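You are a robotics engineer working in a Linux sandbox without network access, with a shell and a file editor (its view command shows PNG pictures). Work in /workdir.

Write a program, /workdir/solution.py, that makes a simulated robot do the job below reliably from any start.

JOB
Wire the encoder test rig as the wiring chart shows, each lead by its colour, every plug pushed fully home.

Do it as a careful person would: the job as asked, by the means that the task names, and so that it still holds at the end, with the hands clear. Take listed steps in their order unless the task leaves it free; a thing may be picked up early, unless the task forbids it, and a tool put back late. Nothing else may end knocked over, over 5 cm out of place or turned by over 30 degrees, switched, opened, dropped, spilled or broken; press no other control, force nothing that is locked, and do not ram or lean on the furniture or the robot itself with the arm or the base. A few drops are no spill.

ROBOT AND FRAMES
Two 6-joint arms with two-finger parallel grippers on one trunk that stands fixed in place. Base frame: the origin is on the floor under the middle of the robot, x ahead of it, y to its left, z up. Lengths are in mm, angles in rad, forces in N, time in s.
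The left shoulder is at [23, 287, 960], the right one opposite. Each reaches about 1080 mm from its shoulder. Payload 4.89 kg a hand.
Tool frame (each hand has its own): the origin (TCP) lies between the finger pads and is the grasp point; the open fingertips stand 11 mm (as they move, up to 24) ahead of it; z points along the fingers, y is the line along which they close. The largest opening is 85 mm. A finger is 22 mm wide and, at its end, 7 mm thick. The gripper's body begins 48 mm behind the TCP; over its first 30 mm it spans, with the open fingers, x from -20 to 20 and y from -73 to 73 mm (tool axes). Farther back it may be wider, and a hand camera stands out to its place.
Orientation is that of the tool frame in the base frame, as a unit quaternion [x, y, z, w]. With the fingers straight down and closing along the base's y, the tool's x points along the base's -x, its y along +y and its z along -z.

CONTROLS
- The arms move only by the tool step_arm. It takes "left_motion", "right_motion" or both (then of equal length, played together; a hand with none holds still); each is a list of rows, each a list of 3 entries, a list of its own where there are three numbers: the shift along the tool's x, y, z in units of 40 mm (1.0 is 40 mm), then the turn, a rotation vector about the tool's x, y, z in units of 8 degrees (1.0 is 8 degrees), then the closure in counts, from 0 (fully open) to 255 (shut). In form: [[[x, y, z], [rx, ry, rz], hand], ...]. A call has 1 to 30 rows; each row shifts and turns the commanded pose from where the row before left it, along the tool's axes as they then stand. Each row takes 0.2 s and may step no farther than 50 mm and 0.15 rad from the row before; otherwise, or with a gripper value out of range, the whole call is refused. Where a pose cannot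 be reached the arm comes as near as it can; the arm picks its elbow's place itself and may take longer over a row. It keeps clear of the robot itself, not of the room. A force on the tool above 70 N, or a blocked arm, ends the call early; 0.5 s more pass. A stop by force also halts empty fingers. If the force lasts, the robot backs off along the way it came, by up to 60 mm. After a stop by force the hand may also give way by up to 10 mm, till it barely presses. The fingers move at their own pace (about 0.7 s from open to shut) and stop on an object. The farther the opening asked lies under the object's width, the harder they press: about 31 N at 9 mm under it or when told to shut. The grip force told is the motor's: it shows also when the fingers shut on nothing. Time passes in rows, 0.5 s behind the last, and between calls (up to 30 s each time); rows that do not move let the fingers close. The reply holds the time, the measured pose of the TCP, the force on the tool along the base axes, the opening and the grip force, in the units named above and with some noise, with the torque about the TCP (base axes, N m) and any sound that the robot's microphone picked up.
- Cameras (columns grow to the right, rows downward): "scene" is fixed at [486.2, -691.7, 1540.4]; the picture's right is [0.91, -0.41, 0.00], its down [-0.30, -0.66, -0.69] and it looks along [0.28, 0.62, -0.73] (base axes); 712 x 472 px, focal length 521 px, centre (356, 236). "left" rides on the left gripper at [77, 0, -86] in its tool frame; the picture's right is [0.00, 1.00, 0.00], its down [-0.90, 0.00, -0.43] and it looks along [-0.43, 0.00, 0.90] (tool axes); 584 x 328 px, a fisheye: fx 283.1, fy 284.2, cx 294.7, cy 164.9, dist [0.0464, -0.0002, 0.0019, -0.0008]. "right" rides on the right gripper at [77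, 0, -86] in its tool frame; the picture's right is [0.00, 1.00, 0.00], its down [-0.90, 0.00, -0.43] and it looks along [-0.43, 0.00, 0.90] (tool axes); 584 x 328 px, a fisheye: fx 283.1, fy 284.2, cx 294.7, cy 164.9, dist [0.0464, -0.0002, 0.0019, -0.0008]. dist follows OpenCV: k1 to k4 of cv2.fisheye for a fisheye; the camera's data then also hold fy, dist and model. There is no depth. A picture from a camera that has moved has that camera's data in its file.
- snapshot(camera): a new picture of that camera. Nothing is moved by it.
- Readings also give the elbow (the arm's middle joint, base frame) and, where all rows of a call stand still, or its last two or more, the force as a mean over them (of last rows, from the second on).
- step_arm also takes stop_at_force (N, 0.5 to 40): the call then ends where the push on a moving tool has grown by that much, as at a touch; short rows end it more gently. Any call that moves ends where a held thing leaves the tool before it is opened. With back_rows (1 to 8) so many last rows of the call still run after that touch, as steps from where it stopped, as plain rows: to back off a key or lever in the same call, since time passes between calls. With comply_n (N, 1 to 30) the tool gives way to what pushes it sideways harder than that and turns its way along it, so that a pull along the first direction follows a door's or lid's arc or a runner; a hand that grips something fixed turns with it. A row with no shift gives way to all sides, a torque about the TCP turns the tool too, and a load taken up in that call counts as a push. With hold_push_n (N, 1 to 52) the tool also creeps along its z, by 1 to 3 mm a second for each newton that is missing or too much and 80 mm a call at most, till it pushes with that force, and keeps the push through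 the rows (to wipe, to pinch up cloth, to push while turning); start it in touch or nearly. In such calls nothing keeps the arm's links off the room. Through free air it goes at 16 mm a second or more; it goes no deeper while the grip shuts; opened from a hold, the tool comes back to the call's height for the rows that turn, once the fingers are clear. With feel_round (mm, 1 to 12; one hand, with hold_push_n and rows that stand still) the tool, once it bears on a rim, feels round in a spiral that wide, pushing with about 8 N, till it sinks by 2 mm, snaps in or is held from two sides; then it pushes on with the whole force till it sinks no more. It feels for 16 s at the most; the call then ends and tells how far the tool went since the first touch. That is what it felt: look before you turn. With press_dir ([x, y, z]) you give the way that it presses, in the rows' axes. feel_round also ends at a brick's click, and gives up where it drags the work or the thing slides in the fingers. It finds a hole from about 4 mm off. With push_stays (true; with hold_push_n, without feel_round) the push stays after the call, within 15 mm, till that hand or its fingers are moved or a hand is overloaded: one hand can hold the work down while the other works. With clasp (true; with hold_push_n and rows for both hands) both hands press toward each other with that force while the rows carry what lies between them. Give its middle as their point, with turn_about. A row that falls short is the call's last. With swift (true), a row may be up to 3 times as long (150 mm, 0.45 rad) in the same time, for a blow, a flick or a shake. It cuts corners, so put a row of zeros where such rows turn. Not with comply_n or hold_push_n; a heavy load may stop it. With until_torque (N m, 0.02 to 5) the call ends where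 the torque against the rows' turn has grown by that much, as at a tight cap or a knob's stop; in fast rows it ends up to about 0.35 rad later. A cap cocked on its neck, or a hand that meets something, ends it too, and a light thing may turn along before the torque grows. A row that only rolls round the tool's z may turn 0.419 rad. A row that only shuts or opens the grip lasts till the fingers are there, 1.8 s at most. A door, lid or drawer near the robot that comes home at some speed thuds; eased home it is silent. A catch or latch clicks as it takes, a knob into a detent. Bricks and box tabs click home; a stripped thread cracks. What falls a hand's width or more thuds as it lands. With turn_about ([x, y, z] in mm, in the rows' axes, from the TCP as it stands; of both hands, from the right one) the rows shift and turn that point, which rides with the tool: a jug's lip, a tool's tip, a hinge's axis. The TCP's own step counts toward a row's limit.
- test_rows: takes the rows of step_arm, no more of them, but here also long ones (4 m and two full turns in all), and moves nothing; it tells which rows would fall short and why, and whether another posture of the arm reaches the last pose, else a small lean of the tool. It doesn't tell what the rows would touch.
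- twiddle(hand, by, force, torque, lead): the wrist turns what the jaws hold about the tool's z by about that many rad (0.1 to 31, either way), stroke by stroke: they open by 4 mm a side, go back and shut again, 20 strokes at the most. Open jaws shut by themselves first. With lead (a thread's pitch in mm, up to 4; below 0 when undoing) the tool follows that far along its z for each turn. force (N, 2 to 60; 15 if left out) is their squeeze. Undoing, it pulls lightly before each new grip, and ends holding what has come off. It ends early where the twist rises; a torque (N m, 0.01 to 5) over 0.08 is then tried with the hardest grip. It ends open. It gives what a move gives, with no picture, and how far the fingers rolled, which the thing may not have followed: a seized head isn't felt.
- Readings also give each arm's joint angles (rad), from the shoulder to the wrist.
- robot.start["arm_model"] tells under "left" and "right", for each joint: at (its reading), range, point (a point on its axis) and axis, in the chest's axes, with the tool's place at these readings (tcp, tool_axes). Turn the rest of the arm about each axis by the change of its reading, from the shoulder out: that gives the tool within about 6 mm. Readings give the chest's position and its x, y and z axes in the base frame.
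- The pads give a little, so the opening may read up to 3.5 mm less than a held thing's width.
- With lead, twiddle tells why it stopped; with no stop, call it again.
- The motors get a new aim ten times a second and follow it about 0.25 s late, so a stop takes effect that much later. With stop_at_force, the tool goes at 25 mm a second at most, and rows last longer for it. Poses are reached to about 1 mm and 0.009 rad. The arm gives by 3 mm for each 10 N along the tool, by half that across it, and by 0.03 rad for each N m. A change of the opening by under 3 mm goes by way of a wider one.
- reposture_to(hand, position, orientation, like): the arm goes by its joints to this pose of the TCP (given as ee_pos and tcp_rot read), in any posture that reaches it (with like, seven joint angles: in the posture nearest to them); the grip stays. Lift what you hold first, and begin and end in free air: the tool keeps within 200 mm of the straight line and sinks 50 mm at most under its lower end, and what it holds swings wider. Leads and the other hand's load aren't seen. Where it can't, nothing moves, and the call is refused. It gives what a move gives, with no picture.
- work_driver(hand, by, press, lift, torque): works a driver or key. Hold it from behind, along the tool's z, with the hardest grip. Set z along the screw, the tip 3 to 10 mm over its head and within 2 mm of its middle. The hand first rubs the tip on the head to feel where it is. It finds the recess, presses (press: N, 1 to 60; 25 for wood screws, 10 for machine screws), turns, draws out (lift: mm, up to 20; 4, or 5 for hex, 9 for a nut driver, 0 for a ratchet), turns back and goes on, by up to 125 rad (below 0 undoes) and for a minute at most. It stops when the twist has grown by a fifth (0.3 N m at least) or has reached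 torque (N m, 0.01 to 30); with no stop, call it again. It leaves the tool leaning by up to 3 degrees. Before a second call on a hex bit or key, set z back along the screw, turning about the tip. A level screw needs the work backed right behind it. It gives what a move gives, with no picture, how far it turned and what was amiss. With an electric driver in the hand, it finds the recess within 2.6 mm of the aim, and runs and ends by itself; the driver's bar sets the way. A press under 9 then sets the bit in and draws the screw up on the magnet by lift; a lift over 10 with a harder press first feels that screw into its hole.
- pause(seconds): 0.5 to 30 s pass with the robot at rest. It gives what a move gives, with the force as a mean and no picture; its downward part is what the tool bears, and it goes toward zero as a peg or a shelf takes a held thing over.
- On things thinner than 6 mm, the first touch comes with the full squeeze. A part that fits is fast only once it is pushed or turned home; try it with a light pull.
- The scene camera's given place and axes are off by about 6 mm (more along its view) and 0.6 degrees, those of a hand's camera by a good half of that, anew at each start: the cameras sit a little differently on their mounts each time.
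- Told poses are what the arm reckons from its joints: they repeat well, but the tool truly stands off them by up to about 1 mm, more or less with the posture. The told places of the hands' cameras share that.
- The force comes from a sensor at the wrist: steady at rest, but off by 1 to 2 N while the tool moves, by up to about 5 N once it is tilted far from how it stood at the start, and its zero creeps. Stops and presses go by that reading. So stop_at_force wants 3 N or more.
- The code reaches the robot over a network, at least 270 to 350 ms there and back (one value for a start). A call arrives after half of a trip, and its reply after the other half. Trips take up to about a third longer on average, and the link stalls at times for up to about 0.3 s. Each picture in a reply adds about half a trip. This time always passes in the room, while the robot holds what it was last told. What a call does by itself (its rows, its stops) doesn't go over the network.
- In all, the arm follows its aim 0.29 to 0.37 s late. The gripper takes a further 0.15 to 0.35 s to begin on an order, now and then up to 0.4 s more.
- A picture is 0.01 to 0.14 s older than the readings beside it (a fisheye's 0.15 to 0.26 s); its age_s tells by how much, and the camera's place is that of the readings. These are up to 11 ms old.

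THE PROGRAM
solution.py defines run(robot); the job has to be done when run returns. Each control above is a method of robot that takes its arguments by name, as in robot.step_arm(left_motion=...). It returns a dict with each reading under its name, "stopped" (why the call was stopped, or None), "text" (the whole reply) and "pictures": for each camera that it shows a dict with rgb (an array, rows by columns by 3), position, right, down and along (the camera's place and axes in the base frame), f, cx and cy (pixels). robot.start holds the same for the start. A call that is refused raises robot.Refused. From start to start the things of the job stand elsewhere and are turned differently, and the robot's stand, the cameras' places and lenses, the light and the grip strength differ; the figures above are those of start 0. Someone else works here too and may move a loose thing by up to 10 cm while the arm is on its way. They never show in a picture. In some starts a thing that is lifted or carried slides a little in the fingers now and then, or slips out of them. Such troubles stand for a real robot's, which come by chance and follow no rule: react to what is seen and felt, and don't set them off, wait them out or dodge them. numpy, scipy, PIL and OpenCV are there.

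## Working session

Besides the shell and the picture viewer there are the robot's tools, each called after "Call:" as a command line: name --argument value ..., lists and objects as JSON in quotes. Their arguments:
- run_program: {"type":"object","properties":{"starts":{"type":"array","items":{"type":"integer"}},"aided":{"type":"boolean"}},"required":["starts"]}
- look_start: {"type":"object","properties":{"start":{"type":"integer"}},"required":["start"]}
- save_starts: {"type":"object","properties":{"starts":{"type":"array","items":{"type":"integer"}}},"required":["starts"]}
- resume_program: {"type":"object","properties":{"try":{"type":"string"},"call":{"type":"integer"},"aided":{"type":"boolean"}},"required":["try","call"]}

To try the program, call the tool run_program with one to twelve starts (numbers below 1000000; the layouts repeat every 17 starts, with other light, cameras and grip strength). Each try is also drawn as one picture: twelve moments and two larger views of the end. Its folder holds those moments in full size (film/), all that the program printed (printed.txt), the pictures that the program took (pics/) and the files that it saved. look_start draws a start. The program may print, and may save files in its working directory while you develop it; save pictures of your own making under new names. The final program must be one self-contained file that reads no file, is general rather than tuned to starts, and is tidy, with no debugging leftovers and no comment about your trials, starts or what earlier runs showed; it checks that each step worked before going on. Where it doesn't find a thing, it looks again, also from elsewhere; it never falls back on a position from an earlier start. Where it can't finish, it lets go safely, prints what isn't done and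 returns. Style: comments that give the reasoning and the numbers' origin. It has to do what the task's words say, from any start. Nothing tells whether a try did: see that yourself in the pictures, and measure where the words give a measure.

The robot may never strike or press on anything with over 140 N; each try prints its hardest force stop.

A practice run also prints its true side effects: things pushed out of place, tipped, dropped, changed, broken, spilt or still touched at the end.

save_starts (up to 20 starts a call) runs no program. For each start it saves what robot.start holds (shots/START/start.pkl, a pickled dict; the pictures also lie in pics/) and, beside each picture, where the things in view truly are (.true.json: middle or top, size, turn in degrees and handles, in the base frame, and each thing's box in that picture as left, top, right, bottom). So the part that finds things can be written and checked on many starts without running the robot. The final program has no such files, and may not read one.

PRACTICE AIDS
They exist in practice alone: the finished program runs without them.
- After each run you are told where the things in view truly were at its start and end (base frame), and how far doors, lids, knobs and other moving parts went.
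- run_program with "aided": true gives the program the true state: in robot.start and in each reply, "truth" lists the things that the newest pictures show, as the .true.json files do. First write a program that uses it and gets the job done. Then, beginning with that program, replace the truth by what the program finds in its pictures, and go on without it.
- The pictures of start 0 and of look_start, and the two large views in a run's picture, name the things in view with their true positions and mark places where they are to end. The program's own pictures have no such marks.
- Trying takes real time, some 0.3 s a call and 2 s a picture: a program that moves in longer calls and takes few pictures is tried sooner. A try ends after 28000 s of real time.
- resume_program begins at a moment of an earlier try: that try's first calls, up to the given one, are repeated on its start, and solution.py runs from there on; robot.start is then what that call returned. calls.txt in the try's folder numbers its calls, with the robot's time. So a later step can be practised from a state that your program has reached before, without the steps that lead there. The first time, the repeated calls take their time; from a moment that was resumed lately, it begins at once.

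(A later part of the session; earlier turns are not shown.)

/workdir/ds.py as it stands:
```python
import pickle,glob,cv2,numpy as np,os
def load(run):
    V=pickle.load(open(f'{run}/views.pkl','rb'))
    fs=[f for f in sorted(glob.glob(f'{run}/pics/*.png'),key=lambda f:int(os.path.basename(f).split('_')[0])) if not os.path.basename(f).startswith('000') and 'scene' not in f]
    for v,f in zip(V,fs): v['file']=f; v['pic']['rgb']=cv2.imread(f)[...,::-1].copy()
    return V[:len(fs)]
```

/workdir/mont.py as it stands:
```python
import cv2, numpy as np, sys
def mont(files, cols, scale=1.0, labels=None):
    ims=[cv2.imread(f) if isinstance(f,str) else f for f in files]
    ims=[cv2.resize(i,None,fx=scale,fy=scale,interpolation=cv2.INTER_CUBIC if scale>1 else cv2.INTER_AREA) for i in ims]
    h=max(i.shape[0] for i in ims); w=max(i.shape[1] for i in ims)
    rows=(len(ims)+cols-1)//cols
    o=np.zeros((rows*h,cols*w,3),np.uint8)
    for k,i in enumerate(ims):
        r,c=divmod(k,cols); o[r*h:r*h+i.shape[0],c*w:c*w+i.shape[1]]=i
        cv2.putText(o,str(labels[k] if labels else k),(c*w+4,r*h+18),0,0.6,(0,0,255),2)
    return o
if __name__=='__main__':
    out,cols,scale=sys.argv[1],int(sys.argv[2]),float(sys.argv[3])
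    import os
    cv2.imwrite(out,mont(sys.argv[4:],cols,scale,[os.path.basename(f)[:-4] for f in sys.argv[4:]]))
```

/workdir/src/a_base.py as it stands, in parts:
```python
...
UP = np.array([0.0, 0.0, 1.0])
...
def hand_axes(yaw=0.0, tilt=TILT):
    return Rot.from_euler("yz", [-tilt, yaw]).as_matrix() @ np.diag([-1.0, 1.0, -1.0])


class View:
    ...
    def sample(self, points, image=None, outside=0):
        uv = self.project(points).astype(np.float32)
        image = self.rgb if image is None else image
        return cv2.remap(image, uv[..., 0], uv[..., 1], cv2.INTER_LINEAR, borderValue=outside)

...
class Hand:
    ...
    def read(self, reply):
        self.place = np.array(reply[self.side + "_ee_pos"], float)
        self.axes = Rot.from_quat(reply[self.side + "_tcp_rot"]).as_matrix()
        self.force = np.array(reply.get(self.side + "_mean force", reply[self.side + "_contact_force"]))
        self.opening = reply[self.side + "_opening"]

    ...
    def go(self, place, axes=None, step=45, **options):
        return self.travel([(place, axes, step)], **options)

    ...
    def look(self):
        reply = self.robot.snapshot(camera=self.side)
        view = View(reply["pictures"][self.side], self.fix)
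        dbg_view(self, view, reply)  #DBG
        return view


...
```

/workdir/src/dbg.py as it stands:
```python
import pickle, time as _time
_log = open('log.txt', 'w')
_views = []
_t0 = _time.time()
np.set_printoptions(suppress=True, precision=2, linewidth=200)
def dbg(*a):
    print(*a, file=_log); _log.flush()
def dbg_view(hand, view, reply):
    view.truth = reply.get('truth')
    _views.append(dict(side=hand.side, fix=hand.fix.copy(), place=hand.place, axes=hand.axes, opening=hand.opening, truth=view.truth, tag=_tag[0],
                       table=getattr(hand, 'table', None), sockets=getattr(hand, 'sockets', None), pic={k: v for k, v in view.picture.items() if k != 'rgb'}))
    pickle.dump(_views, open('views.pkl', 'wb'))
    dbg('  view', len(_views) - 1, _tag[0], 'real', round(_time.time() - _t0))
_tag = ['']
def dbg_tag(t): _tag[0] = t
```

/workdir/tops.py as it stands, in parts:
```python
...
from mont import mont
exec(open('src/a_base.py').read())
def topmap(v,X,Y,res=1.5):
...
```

Call:
run_program --starts '[7,14,15,6]' --aided true

```text
start 7: the program ran to its end; ended at 235 s after 113 calls; force stops 1, the hardest at 70 N; side effects: none; picture: runs/008_start7/film.png
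truly, at the start (base frame, mm): yellow test lead middle [730.0, 355.0, 742.0]; yellow test plug middle [829.0, 398.0, 746.0], turned -89.0 degrees; yellow test plug middle [830.0, 314.0, 746.0], turned -89.0 degrees; red test lead middle [720.0, 175.0, 742.0]; red test plug middle [790.0, 256.0, 746.0], turned -64.0 degrees; red test plug middle [827.0, 180.0, 746.0], turned -64.0 degrees; green test lead middle [726.0, 56.0, 743.0]; green test plug middle [813.0, 118.0, 746.0], turned -77.0 degrees; green test plug middle [831.0, 36.0, 746.0], turned -78.0 degrees; black test lead middle [740.0, 20.0, 742.0]; black test plug middle [830.0, 78.0, 746.0], turned -80.0 degrees; black test plug middle [845.0, -5.0, 746.0], turned -80.0 degrees; white test lead middle [722.0, -197.0, 742.0]; white test plug middle [819.0, -152.0, 746.0], turned -88.0 degrees; white test plug middle [822.0, -236.0, 746.0], turned -88.0 degrees; blue test lead middle [760.0, -338.0, 742.0]
truly, at the end (base frame, mm): yellow test lead middle [732.0, 239.0, 751.0]; yellow test plug middle [878.0, 254.0, 772.0], turned -90.0 degrees; yellow test plug middle [683.0, 107.0, 746.0], turned -179.0 degrees; red test lead middle [720.0, 175.0, 743.0]; red test plug middle [791.0, 256.0, 746.0], turned -65.0 degrees; red test plug middle [827.0, 180.0, 746.0], turned -64.0 degrees; green test lead middle [699.0, 59.0, 744.0]; green test plug middle [795.0, 111.0, 746.0], turned -71.0 degrees; green test plug middle [801.0, 28.0, 746.0], turned -85.0 degrees; black test lead middle [643.0, 34.0, 746.0]; black test plug middle [744.0, 106.0, 748.0], turned -83.0 degrees; black test plug middle [723.0, 1.0, 746.0], turned -69.0 degrees; white test lead middle [734.0, -112.0, 750.0]; white test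 plug middle [878.0, -83.0, 772.0], turned -90.0 degrees; white test plug middle [711.0, -246.0, 746.0], turned -161.0 degrees; blue test lead middle [760.0, -338.0, 742.0]

start 14: the program ran to its end; ended at 217 s after 111 calls; force stops 0; side effects: none; picture: runs/008_start14/film.png
truly, at the start (base frame, mm): yellow test lead middle [634.0, 346.0, 742.0]; yellow test plug middle [732.0, 391.0, 746.0], turned -89.0 degrees; yellow test plug middle [734.0, 306.0, 746.0], turned -89.0 degrees; red test lead middle [648.0, 195.0, 744.0]; red test plug middle [734.0, 259.0, 746.0], turned -76.0 degrees; red test plug middle [754.0, 177.0, 746.0], turned -76.0 degrees; green test lead middle [627.0, 133.0, 743.0]; green test plug middle [734.0, 120.0, 746.0], turned -119.0 degrees; green test plug middle [692.0, 48.0, 746.0], turned -120.0 degrees; black test lead middle [665.0, -69.0, 742.0]; black test plug middle [746.0, 1.0, 746.0], turned -72.0 degrees; black test plug middle [772.0, -79.0, 746.0], turned -72.0 degrees; white test lead middle [680.0, -175.0, 742.0]; white test plug middle [785.0, -153.0, 746.0], turned -101.0 degrees; white test plug middle [768.0, -235.0, 746.0], turned -101.0 degrees; blue test lead middle [680.0, -376.0, 742.0]
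truly, at the end (base frame, mm): yellow test lead middle [670.0, 226.0, 752.0]; yellow test plug middle [828.0, 254.0, 772.0], turned -90.0 degrees; yellow test plug middle [623.0, 100.0, 746.0], turned -157.0 degrees; red test lead middle [659.0, 202.0, 744.0]; red test plug middle [756.0, 264.0, 746.0], turned -79.0 degrees; red test plug middle [754.0, 177.0, 746.0], turned -77.0 degrees; green test lead middle [627.0, 133.0, 743.0]; green test plug middle [734.0, 120.0, 746.0], turned -119.0 degrees; green test plug middle [691.0, 48.0, 746.0], turned -116.0 degrees; black test lead middle [630.0, -82.0, 743.0]; black test plug middle [647.0, 10.0, 746.0], turned -60.0 degrees; black test plug middle [771.0, -78.0, 746.0], turned -77.0 degrees; white test lead middle [673.0, -104.0, 744.0]; white test plug middle [814.0, -64.0, 746.0], turned -86.0 degrees; white test plug middle [653.0, -244.0, 746.0], turned -167.0 degrees; blue test lead middle [680.0, -376.0, 742.0]

start 15: the program ran to its end; ended at 224 s after 111 calls; force stops 0; side effects: none; picture: runs/008_start15/film.png
truly, at the start (base frame, mm): yellow test lead middle [663.0, 230.0, 742.0]; yellow test plug middle [759.0, 278.0, 746.0], turned -87.0 degrees; yellow test plug middle [764.0, 194.0, 746.0], turned -87.0 degrees; red test lead middle [736.0, 41.0, 742.0]; red test plug middle [841.0, 60.0, 746.0], turned -103.0 degrees; red test plug middle [822.0, -22.0, 746.0], turned -103.0 degrees; green test lead middle [672.0, -5.0, 744.0]; green test plug middle [777.0, 16.0, 746.0], turned -101.0 degrees; green test plug middle [761.0, -65.0, 746.0], turned -101.0 degrees; black test lead middle [742.0, -123.0, 742.0]; black test plug middle [844.0, -89.0, 746.0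], turned -95.0 degrees; black test plug middle [837.0, -173.0, 746.0], turned -95.0 degrees; white test lead middle [736.0, -247.0, 742.0]; white test plug middle [843.0, -246.0, 746.0], turned -113.0 degrees; white test plug middle [811.0, -323.0, 746.0], turned -113.0 degrees; blue test lead middle [607.0, -427.0, 741.0]
truly, at the end (base frame, mm): yellow test lead middle [728.0, 127.0, 752.0]; yellow test plug middle [878.0, 154.0, 772.0], turned -90.0 degrees; yellow test plug middle [685.0, -7.0, 747.0], turned -164.0 degrees; red test lead middle [736.0, 41.0, 742.0]; red test plug middle [841.0, 60.0, 746.0], turned -103.0 degrees; red test plug middle [822.0, -22.0, 746.0], turned -103.0 degrees; green test lead middle [672.0, -4.0, 744.0]; green test plug middle [778.0, 17.0, 746.0], turned -100.0 degrees; green test plug middle [761.0, -65.0, 746.0], turned -103.0 degrees; black test lead middle [691.0, -159.0, 742.0]; black test plug middle [706.0, -71.0, 746.0], turned -63.0 degrees; black test plug middle [835.0, -171.0, 746.0], turned -96.0 degrees; white test lead middle [722.0, -198.0, 746.0]; white test plug middle [862.0, -190.0, 746.0], turned -102.0 degrees; white test plug middle [708.0, -328.0, 746.0], turned -160.0 degrees; blue test lead middle [606.0, -427.0, 741.0]

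start 6: the program ran to its end; ended at 224 s after 111 calls; force stops 0; side effects: none; picture: runs/008_start6/film.png
truly, at the start (base frame, mm): yellow test lead middle [705.0, 195.0, 742.0]; yellow test plug middle [798.0, 249.0, 746.0], turned -83.0 degrees; yellow test plug middle [808.0, 165.0, 746.0], turned -83.0 degrees; red test lead middle [643.0, 63.0, 744.0]; red test plug middle [732.0, 124.0, 746.0], turned -77.0 degrees; red test plug middle [746.0, 43.0, 746.0], turned -81.0 degrees; green test lead middle [714.0, 51.0, 742.0]; green test plug middle [821.0, 61.0, 746.0], turned -107.0 degrees; green test plug middle [796.0, -19.0, 746.0], turned -106.0 degrees; black test lead middle [708.0, -119.0, 742.0]; black test plug middle [799.0, -62.0, 746.0], turned -81.0 degrees; black test plug middle [812.0, -145.0, 746.0], turned -81.0 degrees; white test lead middle [736.0, -226.0, 742.0]; white test plug middle [837.0, -190.0, 746.0], turned -93.0 degrees; white test plug middle [832.0, -274.0, 746.0], turned -93.0 degrees; blue test lead middle [756.0, -423.0, 742.0]
truly, at the end (base frame, mm): yellow test lead middle [728.0, 179.0, 751.0]; yellow test plug middle [878.0, 204.0, 772.0], turned -90.0 degrees; yellow test plug middle [687.0, 46.0, 748.0], turned -164.0 degrees; red test lead middle [641.0, 62.0, 744.0]; red test plug middle [732.0, 124.0, 746.0], turned -77.0 degrees; red test plug middle [743.0, 42.0, 746.0], turned -77.0 degrees; green test lead middle [714.0, 49.0, 743.0]; green test plug middle [821.0, 61.0, 746.0], turned -107.0 degrees; green test plug middle [795.0, -19.0, 746.0], turned -106.0 degrees; black test lead middle [672.0, -128.0, 743.0]; black test plug middle [703.0, -35.0, 746.0],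 turned -58.0 degrees; black test plug middle [808.0, -143.0, 746.0], turned -92.0 degrees; white test lead middle [718.0, -153.0, 744.0]; white test plug middle [856.0, -144.0, 746.0], turned -109.0 degrees; white test plug middle [699.0, -287.0, 746.0], turned -164.0 degrees; blue test lead middle [756.0, -423.0, 742.0]
```

```bash
cd /workdir; cat > t5.py <<'E'
import ds,cv2,sys,numpy as np
from mont import mont
exec(open('src/a_base.py').read())
ims=[];lab=[]
for s in (7,14,15,6):
    V=ds.load(f'runs/008_start{s}'); X,Y,_=V[-1]['sockets'].mean(0)
    V=[v for v in V if v['tag']]
    for v in V[:12]:
        view=View(v['pic'],v['fix']); res=2.4
        y,x=np.meshgrid(np.arange(view.place[1]+210,view.place[1]-210,-res),np.arange(X+10,X-360,-res))
        im=view.sample(np.stack([x,y,0*x+746],-1))[...,::-1].copy(); cv2.line(im,(0,int(210/res)),(8,int(210/res)),(0,0,255))
        ims.append(im); lab.append(v['tag'][0]+v['tag'][v['tag'].index(' '):])
    for k in range(12-len(V)): ims.append(ims[0]*0); lab.append('')
cv2.imwrite('v/a.png',mont(ims,12,1,lab))
E
python3 t5.py; for s in 7 14; do grep -v -E "^  (go|view)|calib" runs/008_start$s/log.txt | cut -c1-170 | sed 's/array//g; s/np.float64//g; s/\(\.[0-9][0-9]\)[0-9]*/\1/g'; done
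```

```text
table 739.64
table 739.04
white [(([ 816. , -152.1,  746. ]), (0.03), 90), (([ 819. , -236.1,  746. ]), (0.03), 90)]
touch -0.20
white [(([ 702.57, -144.76,  746.  ]), (0.62), 90), (([ 810.08, -234.67,  746.  ]), (0.22), 90)]
touch -0.20
white [(([ 700.16, -143.98,  746.  ]), (0.33), 90), (([ 695. , -234.1,  746. ]), (0.03), 90)]
touch 0.10
depth [14.02 -0.19 -0.09] snap
white [(([875., -83., 772.]), (0.0), 90), (([ 710.02, -243.16,  746.  ]), (-1.23), 90)]
yellow [(([826.  , 397.95, 746.  ]), (0.01), 90), (([827.  , 313.95, 746.  ]), (0.01), 90)]
touch 0.0
yellow [(([698.99, 419.77, 746.  ]), (0.83), 90), (([824.07, 315.38, 746.  ]), (0.20), 90)]
touch -0.10
yellow [(([698.2 , 421.92, 746.  ]), (0.36), 90), (([696.15, 291.93, 746.  ]), (-0.31), 90)]
touch -0.10
yellow [(([685.59, 373.35, 746.  ]), (1.08), 90), (([688.99,  90.23, 750.  ]), (-0.83), 94)]
touch 0.09
depth [12.76 -0.32 -0.28] snap
yellow [(([875., 254., 772.]), (0.0), 90), (([688.68,  88.7 , 750.  ]), (-1.11), 93)]
black [(([827.05,  77.48, 746.  ]), (0.17), 90), (([842.05,  -5.52, 746.  ]), (0.17), 90)]
touch -0.10
black [(([710.06,  97.43, 748.  ]), (0.19), 78), (([853.01,  -2.26, 746.  ]), (0.08), 90)]
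touch -0.20
black [(([741.02, 105.63, 748.  ]), (0.12), 82), (([720.2 ,  -0.08, 746.  ]), (0.36), 90)]
table 739.64
table 739.84
white [(([ 782.06, -152.43,  746.  ]), (-0.19), 90), (([ 765.06, -234.43,  746.  ]), (-0.19), 90)]
touch -0.19
white [(([ 640.48, -147.63,  746.  ]), (0.57), 90), (([ 745.1 , -229.78,  746.  ]), (0.26), 90)]
touch -0.29
white [(([ 639.18, -146.03,  746.  ]), (0.34), 90), (([ 635.01, -230.21,  746.  ]), (0.06), 90)]
touch -0.19
depth [ 1.01 -1.33 -0.36] None
white [(([810.02, -74.63, 748.  ]), (-0.12), 80), (([ 652.33, -242.08,  746.  ]), (-1.34), 90)]
yellow [(([729.  , 390.95, 746.  ]), (0.01), 90), (([731.  , 305.95, 746.  ]), (0.01), 90)]
touch 0.09
yellow [(([635.4, 409.5, 746. ]), (0.52), 90), (([730.01, 306.79, 746.  ]), (0.06), 90)]
touch 0.09
yellow [(([635.22, 410.88, 746.  ]), (0.38), 90), (([635.15, 284.93, 746.  ]), (-0.31), 90)]
touch -0.10
yellow [(([626.55, 378.38, 746.  ]), (1.06), 90), (([629.74,  93.97, 746.  ]), (-0.71), 90)]
touch 0.29
depth [13.24 -0.49 -0.32] snap
yellow [(([825., 254., 772.]), (0.0), 90), (([621.83, 102.76, 746.  ]), (-1.16), 90)]
black [(([743.15,   0.07, 746.  ]), (0.31), 90), (([769.15, -79.93, 746.  ]), (0.31), 90)]
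touch -0.39
black [(([644.4,   8.5, 746. ]), (0.52), 90), (([768.08, -78.67, 746.  ]), (0.22), 90)]
touch 2.60
black [(([644.4,   8.5, 746. ]), (0.52), 90), (([768.08, -78.67, 746.  ]), (0.22), 90)]
```

View /workdir/v/a.png

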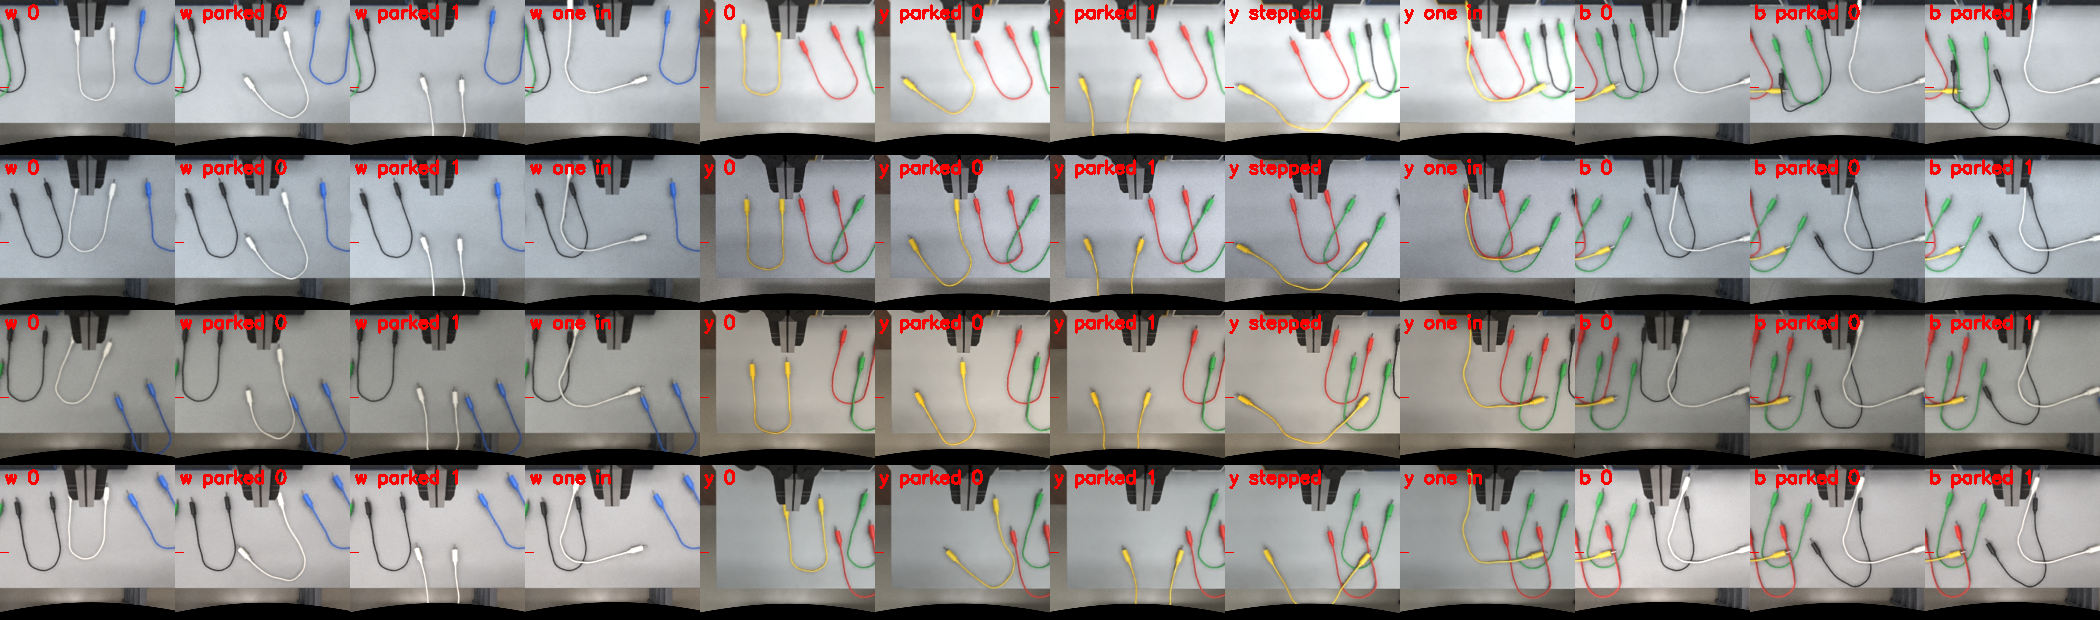

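```bash
cd /workdir; grep -B2 -A2 "passed its limit" runs/008_start7/log.txt | cut -c1-210; for s in 14 15 6; do echo; grep -m1 -B6 -A1 "^depth" runs/008_start$s/log.txt | cut -c1-130;  grep -E "^white|^depth|calib|table" runs/008_start$s/log.txt | cut -c1-170 | sed 's/array//g; s/np.float64//g; s/\(\.[0-9][0-9]\)[0-9]*/\1/g' | sed -n '3,4p;7,12p'; done
```

```text
touch -0.10000000000002274
  go r [822.6  76.7 765.4] err [-0.3  0.9 -0.3] rot [5. 1. 3.] F [ 0.43 -0.6   1.24] open 12.4 t 209.3  
  go r [691.1  82.8 775.9] err [0. 0. 0.] rot [0. 0. 0.] F [ 0.5 -0.1  0.3] open 12.4 t 213.7 stopped in row 16 (right hand): the force on the tool passed its limit at 70 N (the readings are from after the stop
  go r [691.1  82.8 775.9] err [0.5 0.  0.3] rot [0. 0. 0.] F [ 0.34 -0.06  0.65] open 19.1 t 215.3  
  go r [726. -38. 979.] err [-0.4 -0.1  0.8] rot [ 0. -6.  0.] F [-0.91 -0.77  0.78] open 0.0 t 218.1  

  go r [ 635.  -147.6  779.9] err [-1.5 -0.7  0.5] rot [1. 9. 7.] F [-0.7  0.5  1.4] open 18.7 t 100.5  
  go r [ 635.  -147.6  765.7] err [-1.9 -0.9  0. ] rot [1. 9. 7.] F [-0.5 -0.1  1.5] open 18.7 t 102.8 stopped in row 7 (right han
touch -0.1999999999999318
  go r [ 635.  -147.6  766.1] err [-1.9 -1.  -0.3] rot [1. 9. 7.] F [-0.57  0.01  1.55] open 12.2 t 104.9  
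  go r [801.9 -81.9 791.9] err [-2.1  0.2 -0.9] rot [1. 8. 8.] F [-1.3  0.3  0.9] open 12.2 t 109.0  
  go r [806.9 -81.9 791.9] err [ 0.  -1.3 -0.4] rot [-0. 10.  2.] F [-1.8 -2.2  2.3] open 12.2 t 111.0 stopped in row 6 (right han
depth [ 1.01 -1.33 -0.36] None
  go r [806.9 -81.9 791.9] err [ 0.6 -0.1 -1.5] rot [ 1. 10. 10.] F [-1.27 -0.71  1.38] open 18.0 t 112.6  
calib [  0.35  -1.91  -1.44  -5.73  -1.24  -1.53 840.79  14.13 772.08   1.62   1.4 ] 64 0.12
table 739.84
white [(([ 639.18, -146.03,  746.  ]), (0.34), 90), (([ 635.01, -230.21,  746.  ]), (0.06), 90)]
depth [ 1.01 -1.33 -0.36] None
white [(([810.02, -74.63, 748.  ]), (-0.12), 80), (([ 652.33, -242.08,  746.  ]), (-1.34), 90)]
depth [13.24 -0.49 -0.32] snap

  go r [ 693.8 -235.2  779.8] err [-0.3 -0.2 -0.4] rot [-2.  3.  4.] F [0.4 0.8 0.2] open 18.8 t 104.4  
  go r [ 693.8 -235.2  765.7] err [-0.7  0.1  0. ] rot [-2.  3.  4.] F [1.  1.2 0.8] open 18.8 t 106.8 stopped in row 7 (right han
touch -0.09999999999990905
  go r [ 693.8 -235.2  766.1] err [-0.7  0.1 -0.2] rot [-2.  3.  4.] F [0.24 0.91 0.81] open 12.3 t 109.0  
  go r [ 853.4 -181.5  791.9] err [-0.6  0.3 -0. ] rot [-0.  2.  4.] F [ 0.2  0.6 -0.1] open 12.3 t 112.8  
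  go r [ 857.3 -181.5  791.9] err [ 0.  -0.2 -0.4] rot [-4. 12.  2.] F [-0.4 -0.4  0.2] open 12.3 t 114.5 stopped in row 5 (right 
depth [-0.05 -0.2  -0.4 ] None
  go r [ 857.3 -181.5  791.9] err [-0.3  0.6 -0.1] rot [2. 2. 0.] F [0.13 0.15 0.33] open 18.1 t 116.2  
calib [  1.58  -0.1   -3.03   1.09   1.29  -6.92 890.68 -85.5  771.79   0.96   0.29] 66 0.11
table 739.74
white [(([ 698.13, -233.88,  746.  ]), (0.29), 90), (([ 690.  , -316.16,  746.  ]), (0.05), 90)]
depth [-0.05 -0.2  -0.4 ] None
white [(([ 859.06, -188.43,  747.  ]), (-0.19), 88), (([ 706.97, -325.18,  746.  ]), (-1.22), 90)]
depth [14.37  0.18 -0.41] snap

  go r [ 682.9 -184.3  780.5] err [-1.1  0.8 -0.3] rot [-1.  1.  1.] F [0.2 0.  1.4] open 18.9 t 104.0  
  go r [ 682.9 -184.3  766. ] err [-0.8  0.8  0. ] rot [-1.  1.  1.] F [ 0.6 -0.4  1.4] open 18.9 t 106.3 stopped in row 7 (right 
touch -0.5
  go r [ 682.9 -184.3  766.4] err [-0.8  0.8 -0.2] rot [-1.  1.  1.] F [ 0.71 -0.74  1.34] open 12.6 t 108.4  
  go r [ 853.8 -132.   792.1] err [-1.   1.2  0.6] rot [-1. -0.  6.] F [0.4 0.1 1.3] open 12.6 t 112.4  
  go r [ 857.3 -132.   792.1] err [ 0.   1.3 -0.4] rot [-2.  6.  4.] F [-1.  -0.5  0.3] open 12.6 t 114.2 stopped in row 5 (right 
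depth [-0.54  1.29 -0.35] None
  go r [ 857.3 -132.   792.1] err [0.2 0.9 0.5] rot [-4.  4.  4.] F [ 0.36 -0.52  0.69] open 18.1 t 116.1  
calib [ -0.71   1.18   9.28  -1.73   3.05  -1.21 890.88 -35.99 772.13   0.44  -1.76] 61 0.12
table 740.44
white [(([ 687.15, -182.93,  746.  ]), (0.31), 90), (([ 683. , -270.1,  746. ]), (0.03), 90)]
depth [-0.54  1.29 -0.35] None
white [(([ 854.16, -143.02,  746.  ]), (-0.33), 90), (([ 698.17, -284.12,  746.  ]), (-1.29), 90)]
depth [14.95  0.37 -0.05] snap
```

```bash
cd /workdir; grep -E " (100|101|102|104|106|109)\.[0-9] s" runs/008_start15/calls.txt; cat > src/e6.py <<'E'
def run(robot):
    h = Hand(robot, 'right'); h.closure = 198
    def rep(tag):
        v = h.look()
        t = min([t for t in v.truth if t['name'] == 'white test plug'], key=lambda t: np.linalg.norm(t['centre'] - h.place))
        dbg('##', tag, t['centre'], t['yaw'], t['tilt'], t['foot_top_z'], 'in hand', h.axes.T @ (t['centre'] - h.place), h.opening)
    rep('down')
    h.go(h.aim + 0.4 * UP, opening=0, rest=3); rep('shut')
    a = h.aim.copy(); q = np.array([857.4, -181.5, 791.9])
    h.go(a + 20 * UP, step=20); rep('20')
    h.go(a + 60 * UP, step=20); rep('60')
    b = q + [-25, 0, 30]; a = h.aim.copy()
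    for f in (.25, .5, .75, 1):
        h.go(a + f * (b - a), hand_axes(.29 * (1 - f)), step=25); rep(f)
    h.go(q - [4, 0, 0], step=12); rep('at')
E
cat src/a_base.py src/dbg.py src/e6.py > solution.py
```

```text
55 101.5 s step_arm
56 101.8 s snapshot
57 104.4 s step_arm
58 106.8 s step_arm
59 109.0 s step_arm
```

Call:
resume_program --try "runs/008_start15" --call 58 --aided true

```text
start 15: the program ran to its end; ended at 125 s after 17 calls; force stops 0; side effects: rig white lead a is still touched; picture: runs/009_start15/film.png
truly, at the start (base frame, mm): yellow test lead middle [663.0, 230.0, 742.0]; yellow test plug middle [759.0, 278.0, 746.0], turned -87.0 degrees; yellow test plug middle [764.0, 194.0, 746.0], turned -87.0 degrees; red test lead middle [736.0, 41.0, 742.0]; red test plug middle [841.0, 60.0, 746.0], turned -103.0 degrees; red test plug middle [822.0, -22.0, 746.0], turned -103.0 degrees; green test lead middle [672.0, -5.0, 744.0]; green test plug middle [777.0, 16.0, 746.0], turned -101.0 degrees; green test plug middle [761.0, -65.0, 746.0], turned -101.0 degrees; black test lead middle [742.0, -123.0, 742.0]; black test plug middle [844.0, -89.0, 746.0], turned -95.0 degrees; black test plug middle [837.0, -173.0, 746.0], turned -95.0 degrees; white test lead middle [736.0, -247.0, 742.0]; white test plug middle [843.0, -246.0, 746.0], turned -113.0 degrees; white test plug middle [811.0, -323.0, 746.0], turned -113.0 degrees; blue test lead middle [607.0, -427.0, 741.0]
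truly, at the end (base frame, mm): yellow test lead middle [663.0, 230.0, 742.0]; yellow test plug middle [759.0, 278.0, 746.0], turned -87.0 degrees; yellow test plug middle [764.0, 194.0, 746.0], turned -87.0 degrees; red test lead middle [736.0, 41.0, 742.0]; red test plug middle [841.0, 60.0, 746.0], turned -103.0 degrees; red test plug middle [822.0, -22.0, 746.0], turned -103.0 degrees; green test lead middle [672.0, -5.0, 744.0]; green test plug middle [777.0, 16.0, 746.0], turned -101.0 degrees; green test plug middle [761.0, -65.0, 746.0], turned -101.0 degrees; black test lead middle [742.0, -123.0, 742.0]; black test plug middle [844.0, -89.0, 746.0], turned -95.0 degrees; black test plug middle [837.0, -173.0, 746.0], turned -95.0 degrees; white test lead middle [719.0, -201.0, 750.0]; white test plug middle [862.0, -182.0, 772.0], turned -90.0 degrees; white test plug middle [706.0, -328.0, 746.0], turned -153.0 degrees; blue test lead middle [606.0, -427.0, 741.0]
```

```bash
cd /workdir; d=$(ls -d runs/009*); grep -E "##" $d/log.txt | cut -c1-200; python3 - <<E
import ds,cv2
from mont import mont
import glob
fs=sorted(glob.glob('$d/pics/*right.png'))[-9:]
cv2.imwrite('v/a.png',mont([cv2.imread(f)[:,200:390] for f in fs],9,1.1))
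E
```

```text
## down [701.0, -233.0, 746.0] -73.0 90 [740.0, 753.0] in hand [-3.88 -0.35 21.06] 18.8
## shut [701.0, -233.0, 746.0] -72.0 90 [740.0, 753.0] in hand [-3.83 -0.45 21.15] 12.3
## 20 [701.0, -233.0, 767.0] -72.0 90 [760.0, 773.0] in hand [-3.79 -0.07 20.43] 12.3
## 60 [701.0, -233.0, 807.0] -72.0 90 [800.0, 813.0] in hand [-4.   -0.26 20.68] 12.3
## 0.25 [736.0, -220.0, 805.0] -77.0 90 [798.0, 812.0] in hand [-4.08 -0.07 21.11] 12.3
## 0.5 [771.0, -208.0, 804.0] -81.0 90 [797.0, 811.0] in hand [-4.36 -0.55 21.33] 12.3
## 0.75 [806.0, -195.0, 803.0] -85.0 90 [796.0, 810.0] in hand [-4.45 -0.42 20.84] 12.3
## 1 [841.0, -182.0, 802.0] -90.0 90 [796.0, 809.0] in hand [-4.57 -0.12 21.22] 12.3
## at [862.0, -182.0, 772.0] -90.0 90 [766.0, 779.0] in hand [-4.24 -0.32 21.36] 12.3
```

View /workdir/v/a.png

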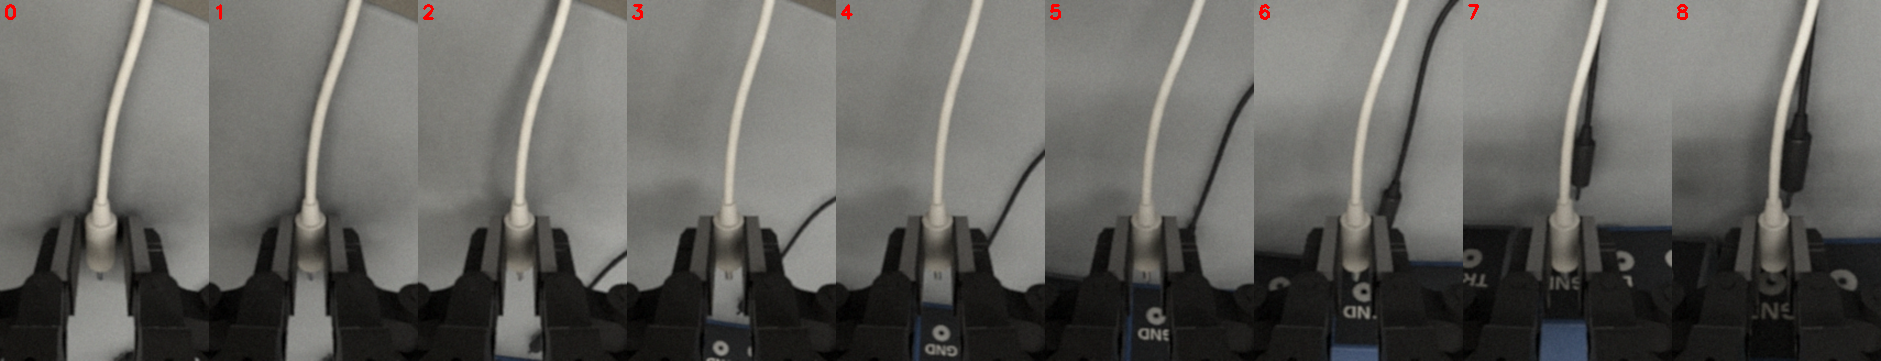

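```bash
cd /workdir; ls; ls src runs; nproc; free -g; cat src/a_base.py
```

```text
cam0.py
ds.py
e1.py
e2.py
e3.py
e4.py
lib0.py
lib1.py
mont.py
pics
rig0.py
runs
shots
solution.py
src
start0
t1.py
t2.py
t3.py
t5.py
tops.py
v
runs:
002_start0
003_start0
003_start1
003_start11
003_start15
003_start3
003_start7
004_start0
005_start0
006_start0
007_start0
007_start1
007_start3
007_start5
008_start14
008_start15
008_start6
008_start7
009_start15

src:
a_base.py
dbg.py
e5.py
e6.py
naive.py
2
               total        used        free      shared  buff/cache   available
Mem:               3           0           3           0           0           3
Swap:              0           0           0
import numpy as np
import cv2
from scipy.optimize import least_squares
from scipy.spatial.transform import Rotation as Rot

TILT = 0.21
TIP_AHEAD = 24.3
TIP_DROP = TIP_AHEAD * np.cos(TILT) + 11 * np.sin(TILT)
SOCKETS = ["IN", "OUT", "+5V", "EARTH", "0V", "V+", "V-", "A", "B", "GND", "TRIG", "CH1", "CH2", "COM"]
ROW = -np.cumsum([0, 50, 64, 36, 36, 58, 36, 36, 36, 36, 60, 36, 36, 36.0])
ROW -= ROW.mean()
SOCKET_HEIGHT = 32.0
UP = np.array([0.0, 0.0, 1.0])


def heading(yaw):
    return np.array([np.cos(yaw), np.sin(yaw), 0.0])


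def hand_axes(yaw=0.0, tilt=TILT):
    return Rot.from_euler("yz", [-tilt, yaw]).as_matrix() @ np.diag([-1.0, 1.0, -1.0])


class View:
    def __init__(self, picture, fix=np.zeros(6)):
        self.picture = picture
        self.rgb = picture["rgb"]
        u, _, vt = np.linalg.svd(np.array([picture["right"], picture["down"], picture["along"]], float).T)
        told = u @ vt
        self.place = np.array(picture["position"], float) + told @ fix[:3]
        self.axes = told @ Rot.from_rotvec(fix[3:6] / 1000).as_matrix()
        self.focal = np.array([picture["f"], picture.get("fy", picture["f"])])
        self.centre = np.array([picture["cx"], picture["cy"]])
        self.dist = picture.get("dist")

    def project(self, points):
        q = (np.asarray(points, float) - self.place) @ self.axes
        r = np.maximum(np.hypot(q[..., 0], q[..., 1]), 1e-9)
        t = np.arctan2(r, q[..., 2])
        k, t2 = self.dist, t * t
        t = t * (1 + t2 * (k[0] + t2 * (k[1] + t2 * (k[2] + t2 * k[3]))))
        return q[..., :2] * (t / r)[..., None] * self.focal + self.centre

    def sample(self, points, image=None, outside=0):
        uv = self.project(points).astype(np.float32)
        image = self.rgb if image is None else image
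        return cv2.remap(image, uv[..., 0], uv[..., 1], cv2.INTER_LINEAR, borderValue=outside)

    def shows(self, points, margin=0):
        uv = self.project(points)
        return np.all((uv >= margin) & (uv <= np.array(self.rgb.shape[1::-1]) - 1 - margin), axis=-1)


class Hand:
    def __init__(self, robot, side):
        self.robot, self.side = robot, side
        self.sign = 1 if side == "left" else -1
        self.closure = 0
        self.fix = np.zeros(6)
        self.read(robot.start)
        self.aim, self.aim_axes = self.place, self.axes

    def read(self, reply):
        self.place = np.array(reply[self.side + "_ee_pos"], float)
        self.axes = Rot.from_quat(reply[self.side + "_tcp_rot"]).as_matrix()
        self.force = np.array(reply.get(self.side + "_mean force", reply[self.side + "_contact_force"]))
        self.opening = reply[self.side + "_opening"]

    def rows(self, legs, rest=0):
        place, axes, rows = self.aim, self.aim_axes, []
        for goal, goal_axes, step in legs:
            turn = np.zeros(3) if goal_axes is None else Rot.from_matrix(axes.T @ goal_axes).as_rotvec()
            n = max(1, int(np.ceil(max(np.linalg.norm(goal - place) / step, np.linalg.norm(turn) / 0.13))))
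            shift = (goal - place) / n
            for _ in range(n):
                row = [(axes.T @ shift / 40).tolist(), (np.degrees(turn / n) / 8).tolist(), self.closure]
                place, axes = place + shift, axes @ Rot.from_rotvec(turn / n).as_matrix()
                rows.append((row, place, axes))
        return rows + [([[0, 0, 0], [0, 0, 0], self.closure], place, axes)] * rest

    def travel(self, legs, opening=None, rest=1, **options):
        if opening is not None:
            self.closure = 255 if opening <= 0 else int(np.clip(round((86.6 - opening) / 0.342), 0, 255))
        rows = self.rows([(np.asarray(p, float), r, s) for p, r, s in legs], rest)
        for i in range(0, len(rows), 30):
            part = rows[i:i + 30]
            reply = self.robot.step_arm(**{self.side + "_motion": [r[0] for r in part]}, **options)
            self.read(reply)
            if reply["stopped"]:
                if "measured one" in reply["stopped"] or "row's line" not in reply["stopped"]:
                    self.aim, self.aim_axes = self.place, self.axes
                else:
                    line = [(self.aim, self.aim_axes)] + [r[1:] for r in part]
                    best = None
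                    for (a, ra), (b, rb) in zip(line, line[1:]):
                        t = np.clip((self.place - a) @ (b - a) / max((b - a) @ (b - a), 1e-9), 0, 1)
                        p = a + t * (b - a)
                        d = np.linalg.norm(p - self.place)
                        if best is None or d < best[0]:
                            best = (d, p, ra @ Rot.from_rotvec(t * Rot.from_matrix(ra.T @ rb).as_rotvec()).as_matrix())
                    self.aim, self.aim_axes = best[1:]
                break
            self.aim, self.aim_axes = part[-1][1:]
        dbg('  go', self.side[0], np.round(self.aim, 1), 'err', np.round(self.place - self.aim, 1), 'rot', (Rot.from_matrix(self.axes @ self.aim_axes.T).as_rotvec() * 1000).round(0), 'F', self.force, 'open', self.opening, 't', reply['time'], (reply['stopped'] or '')[:150], reply.get('heard', ''))  #DBG
        return reply

    def go(self, place, axes=None, step=45, **options):
        return self.travel([(place, axes, step)], **options)

    def grip(self, opening):
        return self.travel([], opening=opening, rest=1)

    def look(self):
        reply = self.robot.snapshot(camera=self.side)
        view = View(reply["pictures"][self.side], self.fix)
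        dbg_view(self, view, reply)  #DBG
        return view


def ring_template(grain, half):
    g = np.arange(-half, half + grain / 2, grain)
    r = np.hypot(*np.meshgrid(g, g))
    ring = np.clip((8 - r) / grain + 0.5, 0, 1) * np.clip((r - 2.5) / grain + 0.5, 0, 1)
    return cv2.GaussianBlur(ring.astype(np.float32), (0, 0), 1.0 / grain)


def ring_match(view, points, template):
    grey = view.sample(points).astype(np.float32).mean(-1)
    grey += np.indices(grey.shape).sum(0) % 2
    return cv2.matchTemplate(grey, template, cv2.TM_CCOEFF_NORMED)


def find_row(views):
    template = ring_template(2, 12)
    ys, zs = np.arange(-640, 640, 2.0), np.arange(740, 806, 2.0)
    y, z = np.meshgrid(ys, zs)
    steps = np.round((ROW - ROW.min()) / 2).astype(int)
    found = []
    for x in np.arange(620, 1050, 6.0):
        points = np.stack([np.full_like(y, x), y, z], -1)
        match = cv2.dilate(np.max([ring_match(v, points, template) for v in views], 0), np.ones((3, 3)))
        n = match.shape[1] - steps.max()
        score = np.mean([match[:, i:i + n] for i in steps], 0)
        r, c = np.unravel_index(score.argmax(), score.shape)
        found.append((score[r, c], x, ys[c + 6] - ROW.min(), zs[r + 6]))
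    score, *middle = max(found)
    return np.array(middle) if score > 0.7 else None


def find_ring(view, guess, search):
    if not view.shows(guess, 10):
        return None
    grain, half = 0.5, 10.5
    g = np.arange(-half - search, half + search + grain / 2, grain)
    y, z = np.meshgrid(g, g)
    match = ring_match(view, guess + np.stack([0 * y, y, z], -1), ring_template(grain, half))
    r, c = np.unravel_index(match.argmax(), match.shape)
    if match[r, c] < 0.88 or not (0 < r < len(match) - 1 and 0 < c < len(match) - 1):
        return None

    def peak(a, b, d):
        return 0.5 * (a - d) / (a - 2 * b + d)

    return guess + np.array([0, c + peak(*match[r, c - 1:c + 2]), r + peak(*match[r - 1:r + 2, c])]) * grain - [0, search, search]


def row_points(row):
    return row[:3] + np.outer(ROW, [row[3] / 1000, 1, row[4] / 1000])


def calibrate(pictures, middle, socket_z):
    state = np.r_[np.zeros(6), middle, 0, 0]
    for search in (13, 4, 4):
        sockets, seen = row_points(state[6:]), []
        for picture in pictures:
            view = View(picture, state)
            rings = {j: find_ring(view, s, search) for j, s in enumerate(sockets) if abs(s[1] - view.place[1]) < 260}
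            rings = {j: view.project(r) for j, r in rings.items() if r is not None}
            if rings:
                seen.append((picture, list(rings), np.array(list(rings.values()))))
        if len(seen) < 4:
            return None

        def misfit(s):
            sockets = row_points(s[6:])
            errors = [(View(p, s).project(sockets[js]) - uv).ravel() for p, js, uv in seen]
            height = s[8] + s[10] / 1000 * (socket_z[0] - s[7]) - socket_z[1]
            return np.concatenate(errors + [s[:3] / 30, s[3:6] / 50, [height * 10]])

        fit = least_squares(misfit, state, loss="soft_l1", f_scale=0.5)
        state = fit.x
    dbg('calib', state.round(2), len(fit.fun) // 2, np.median(np.abs(fit.fun)).round(2))  #DBG
    return state if np.median(np.abs(fit.fun)) < 0.6 else None
```

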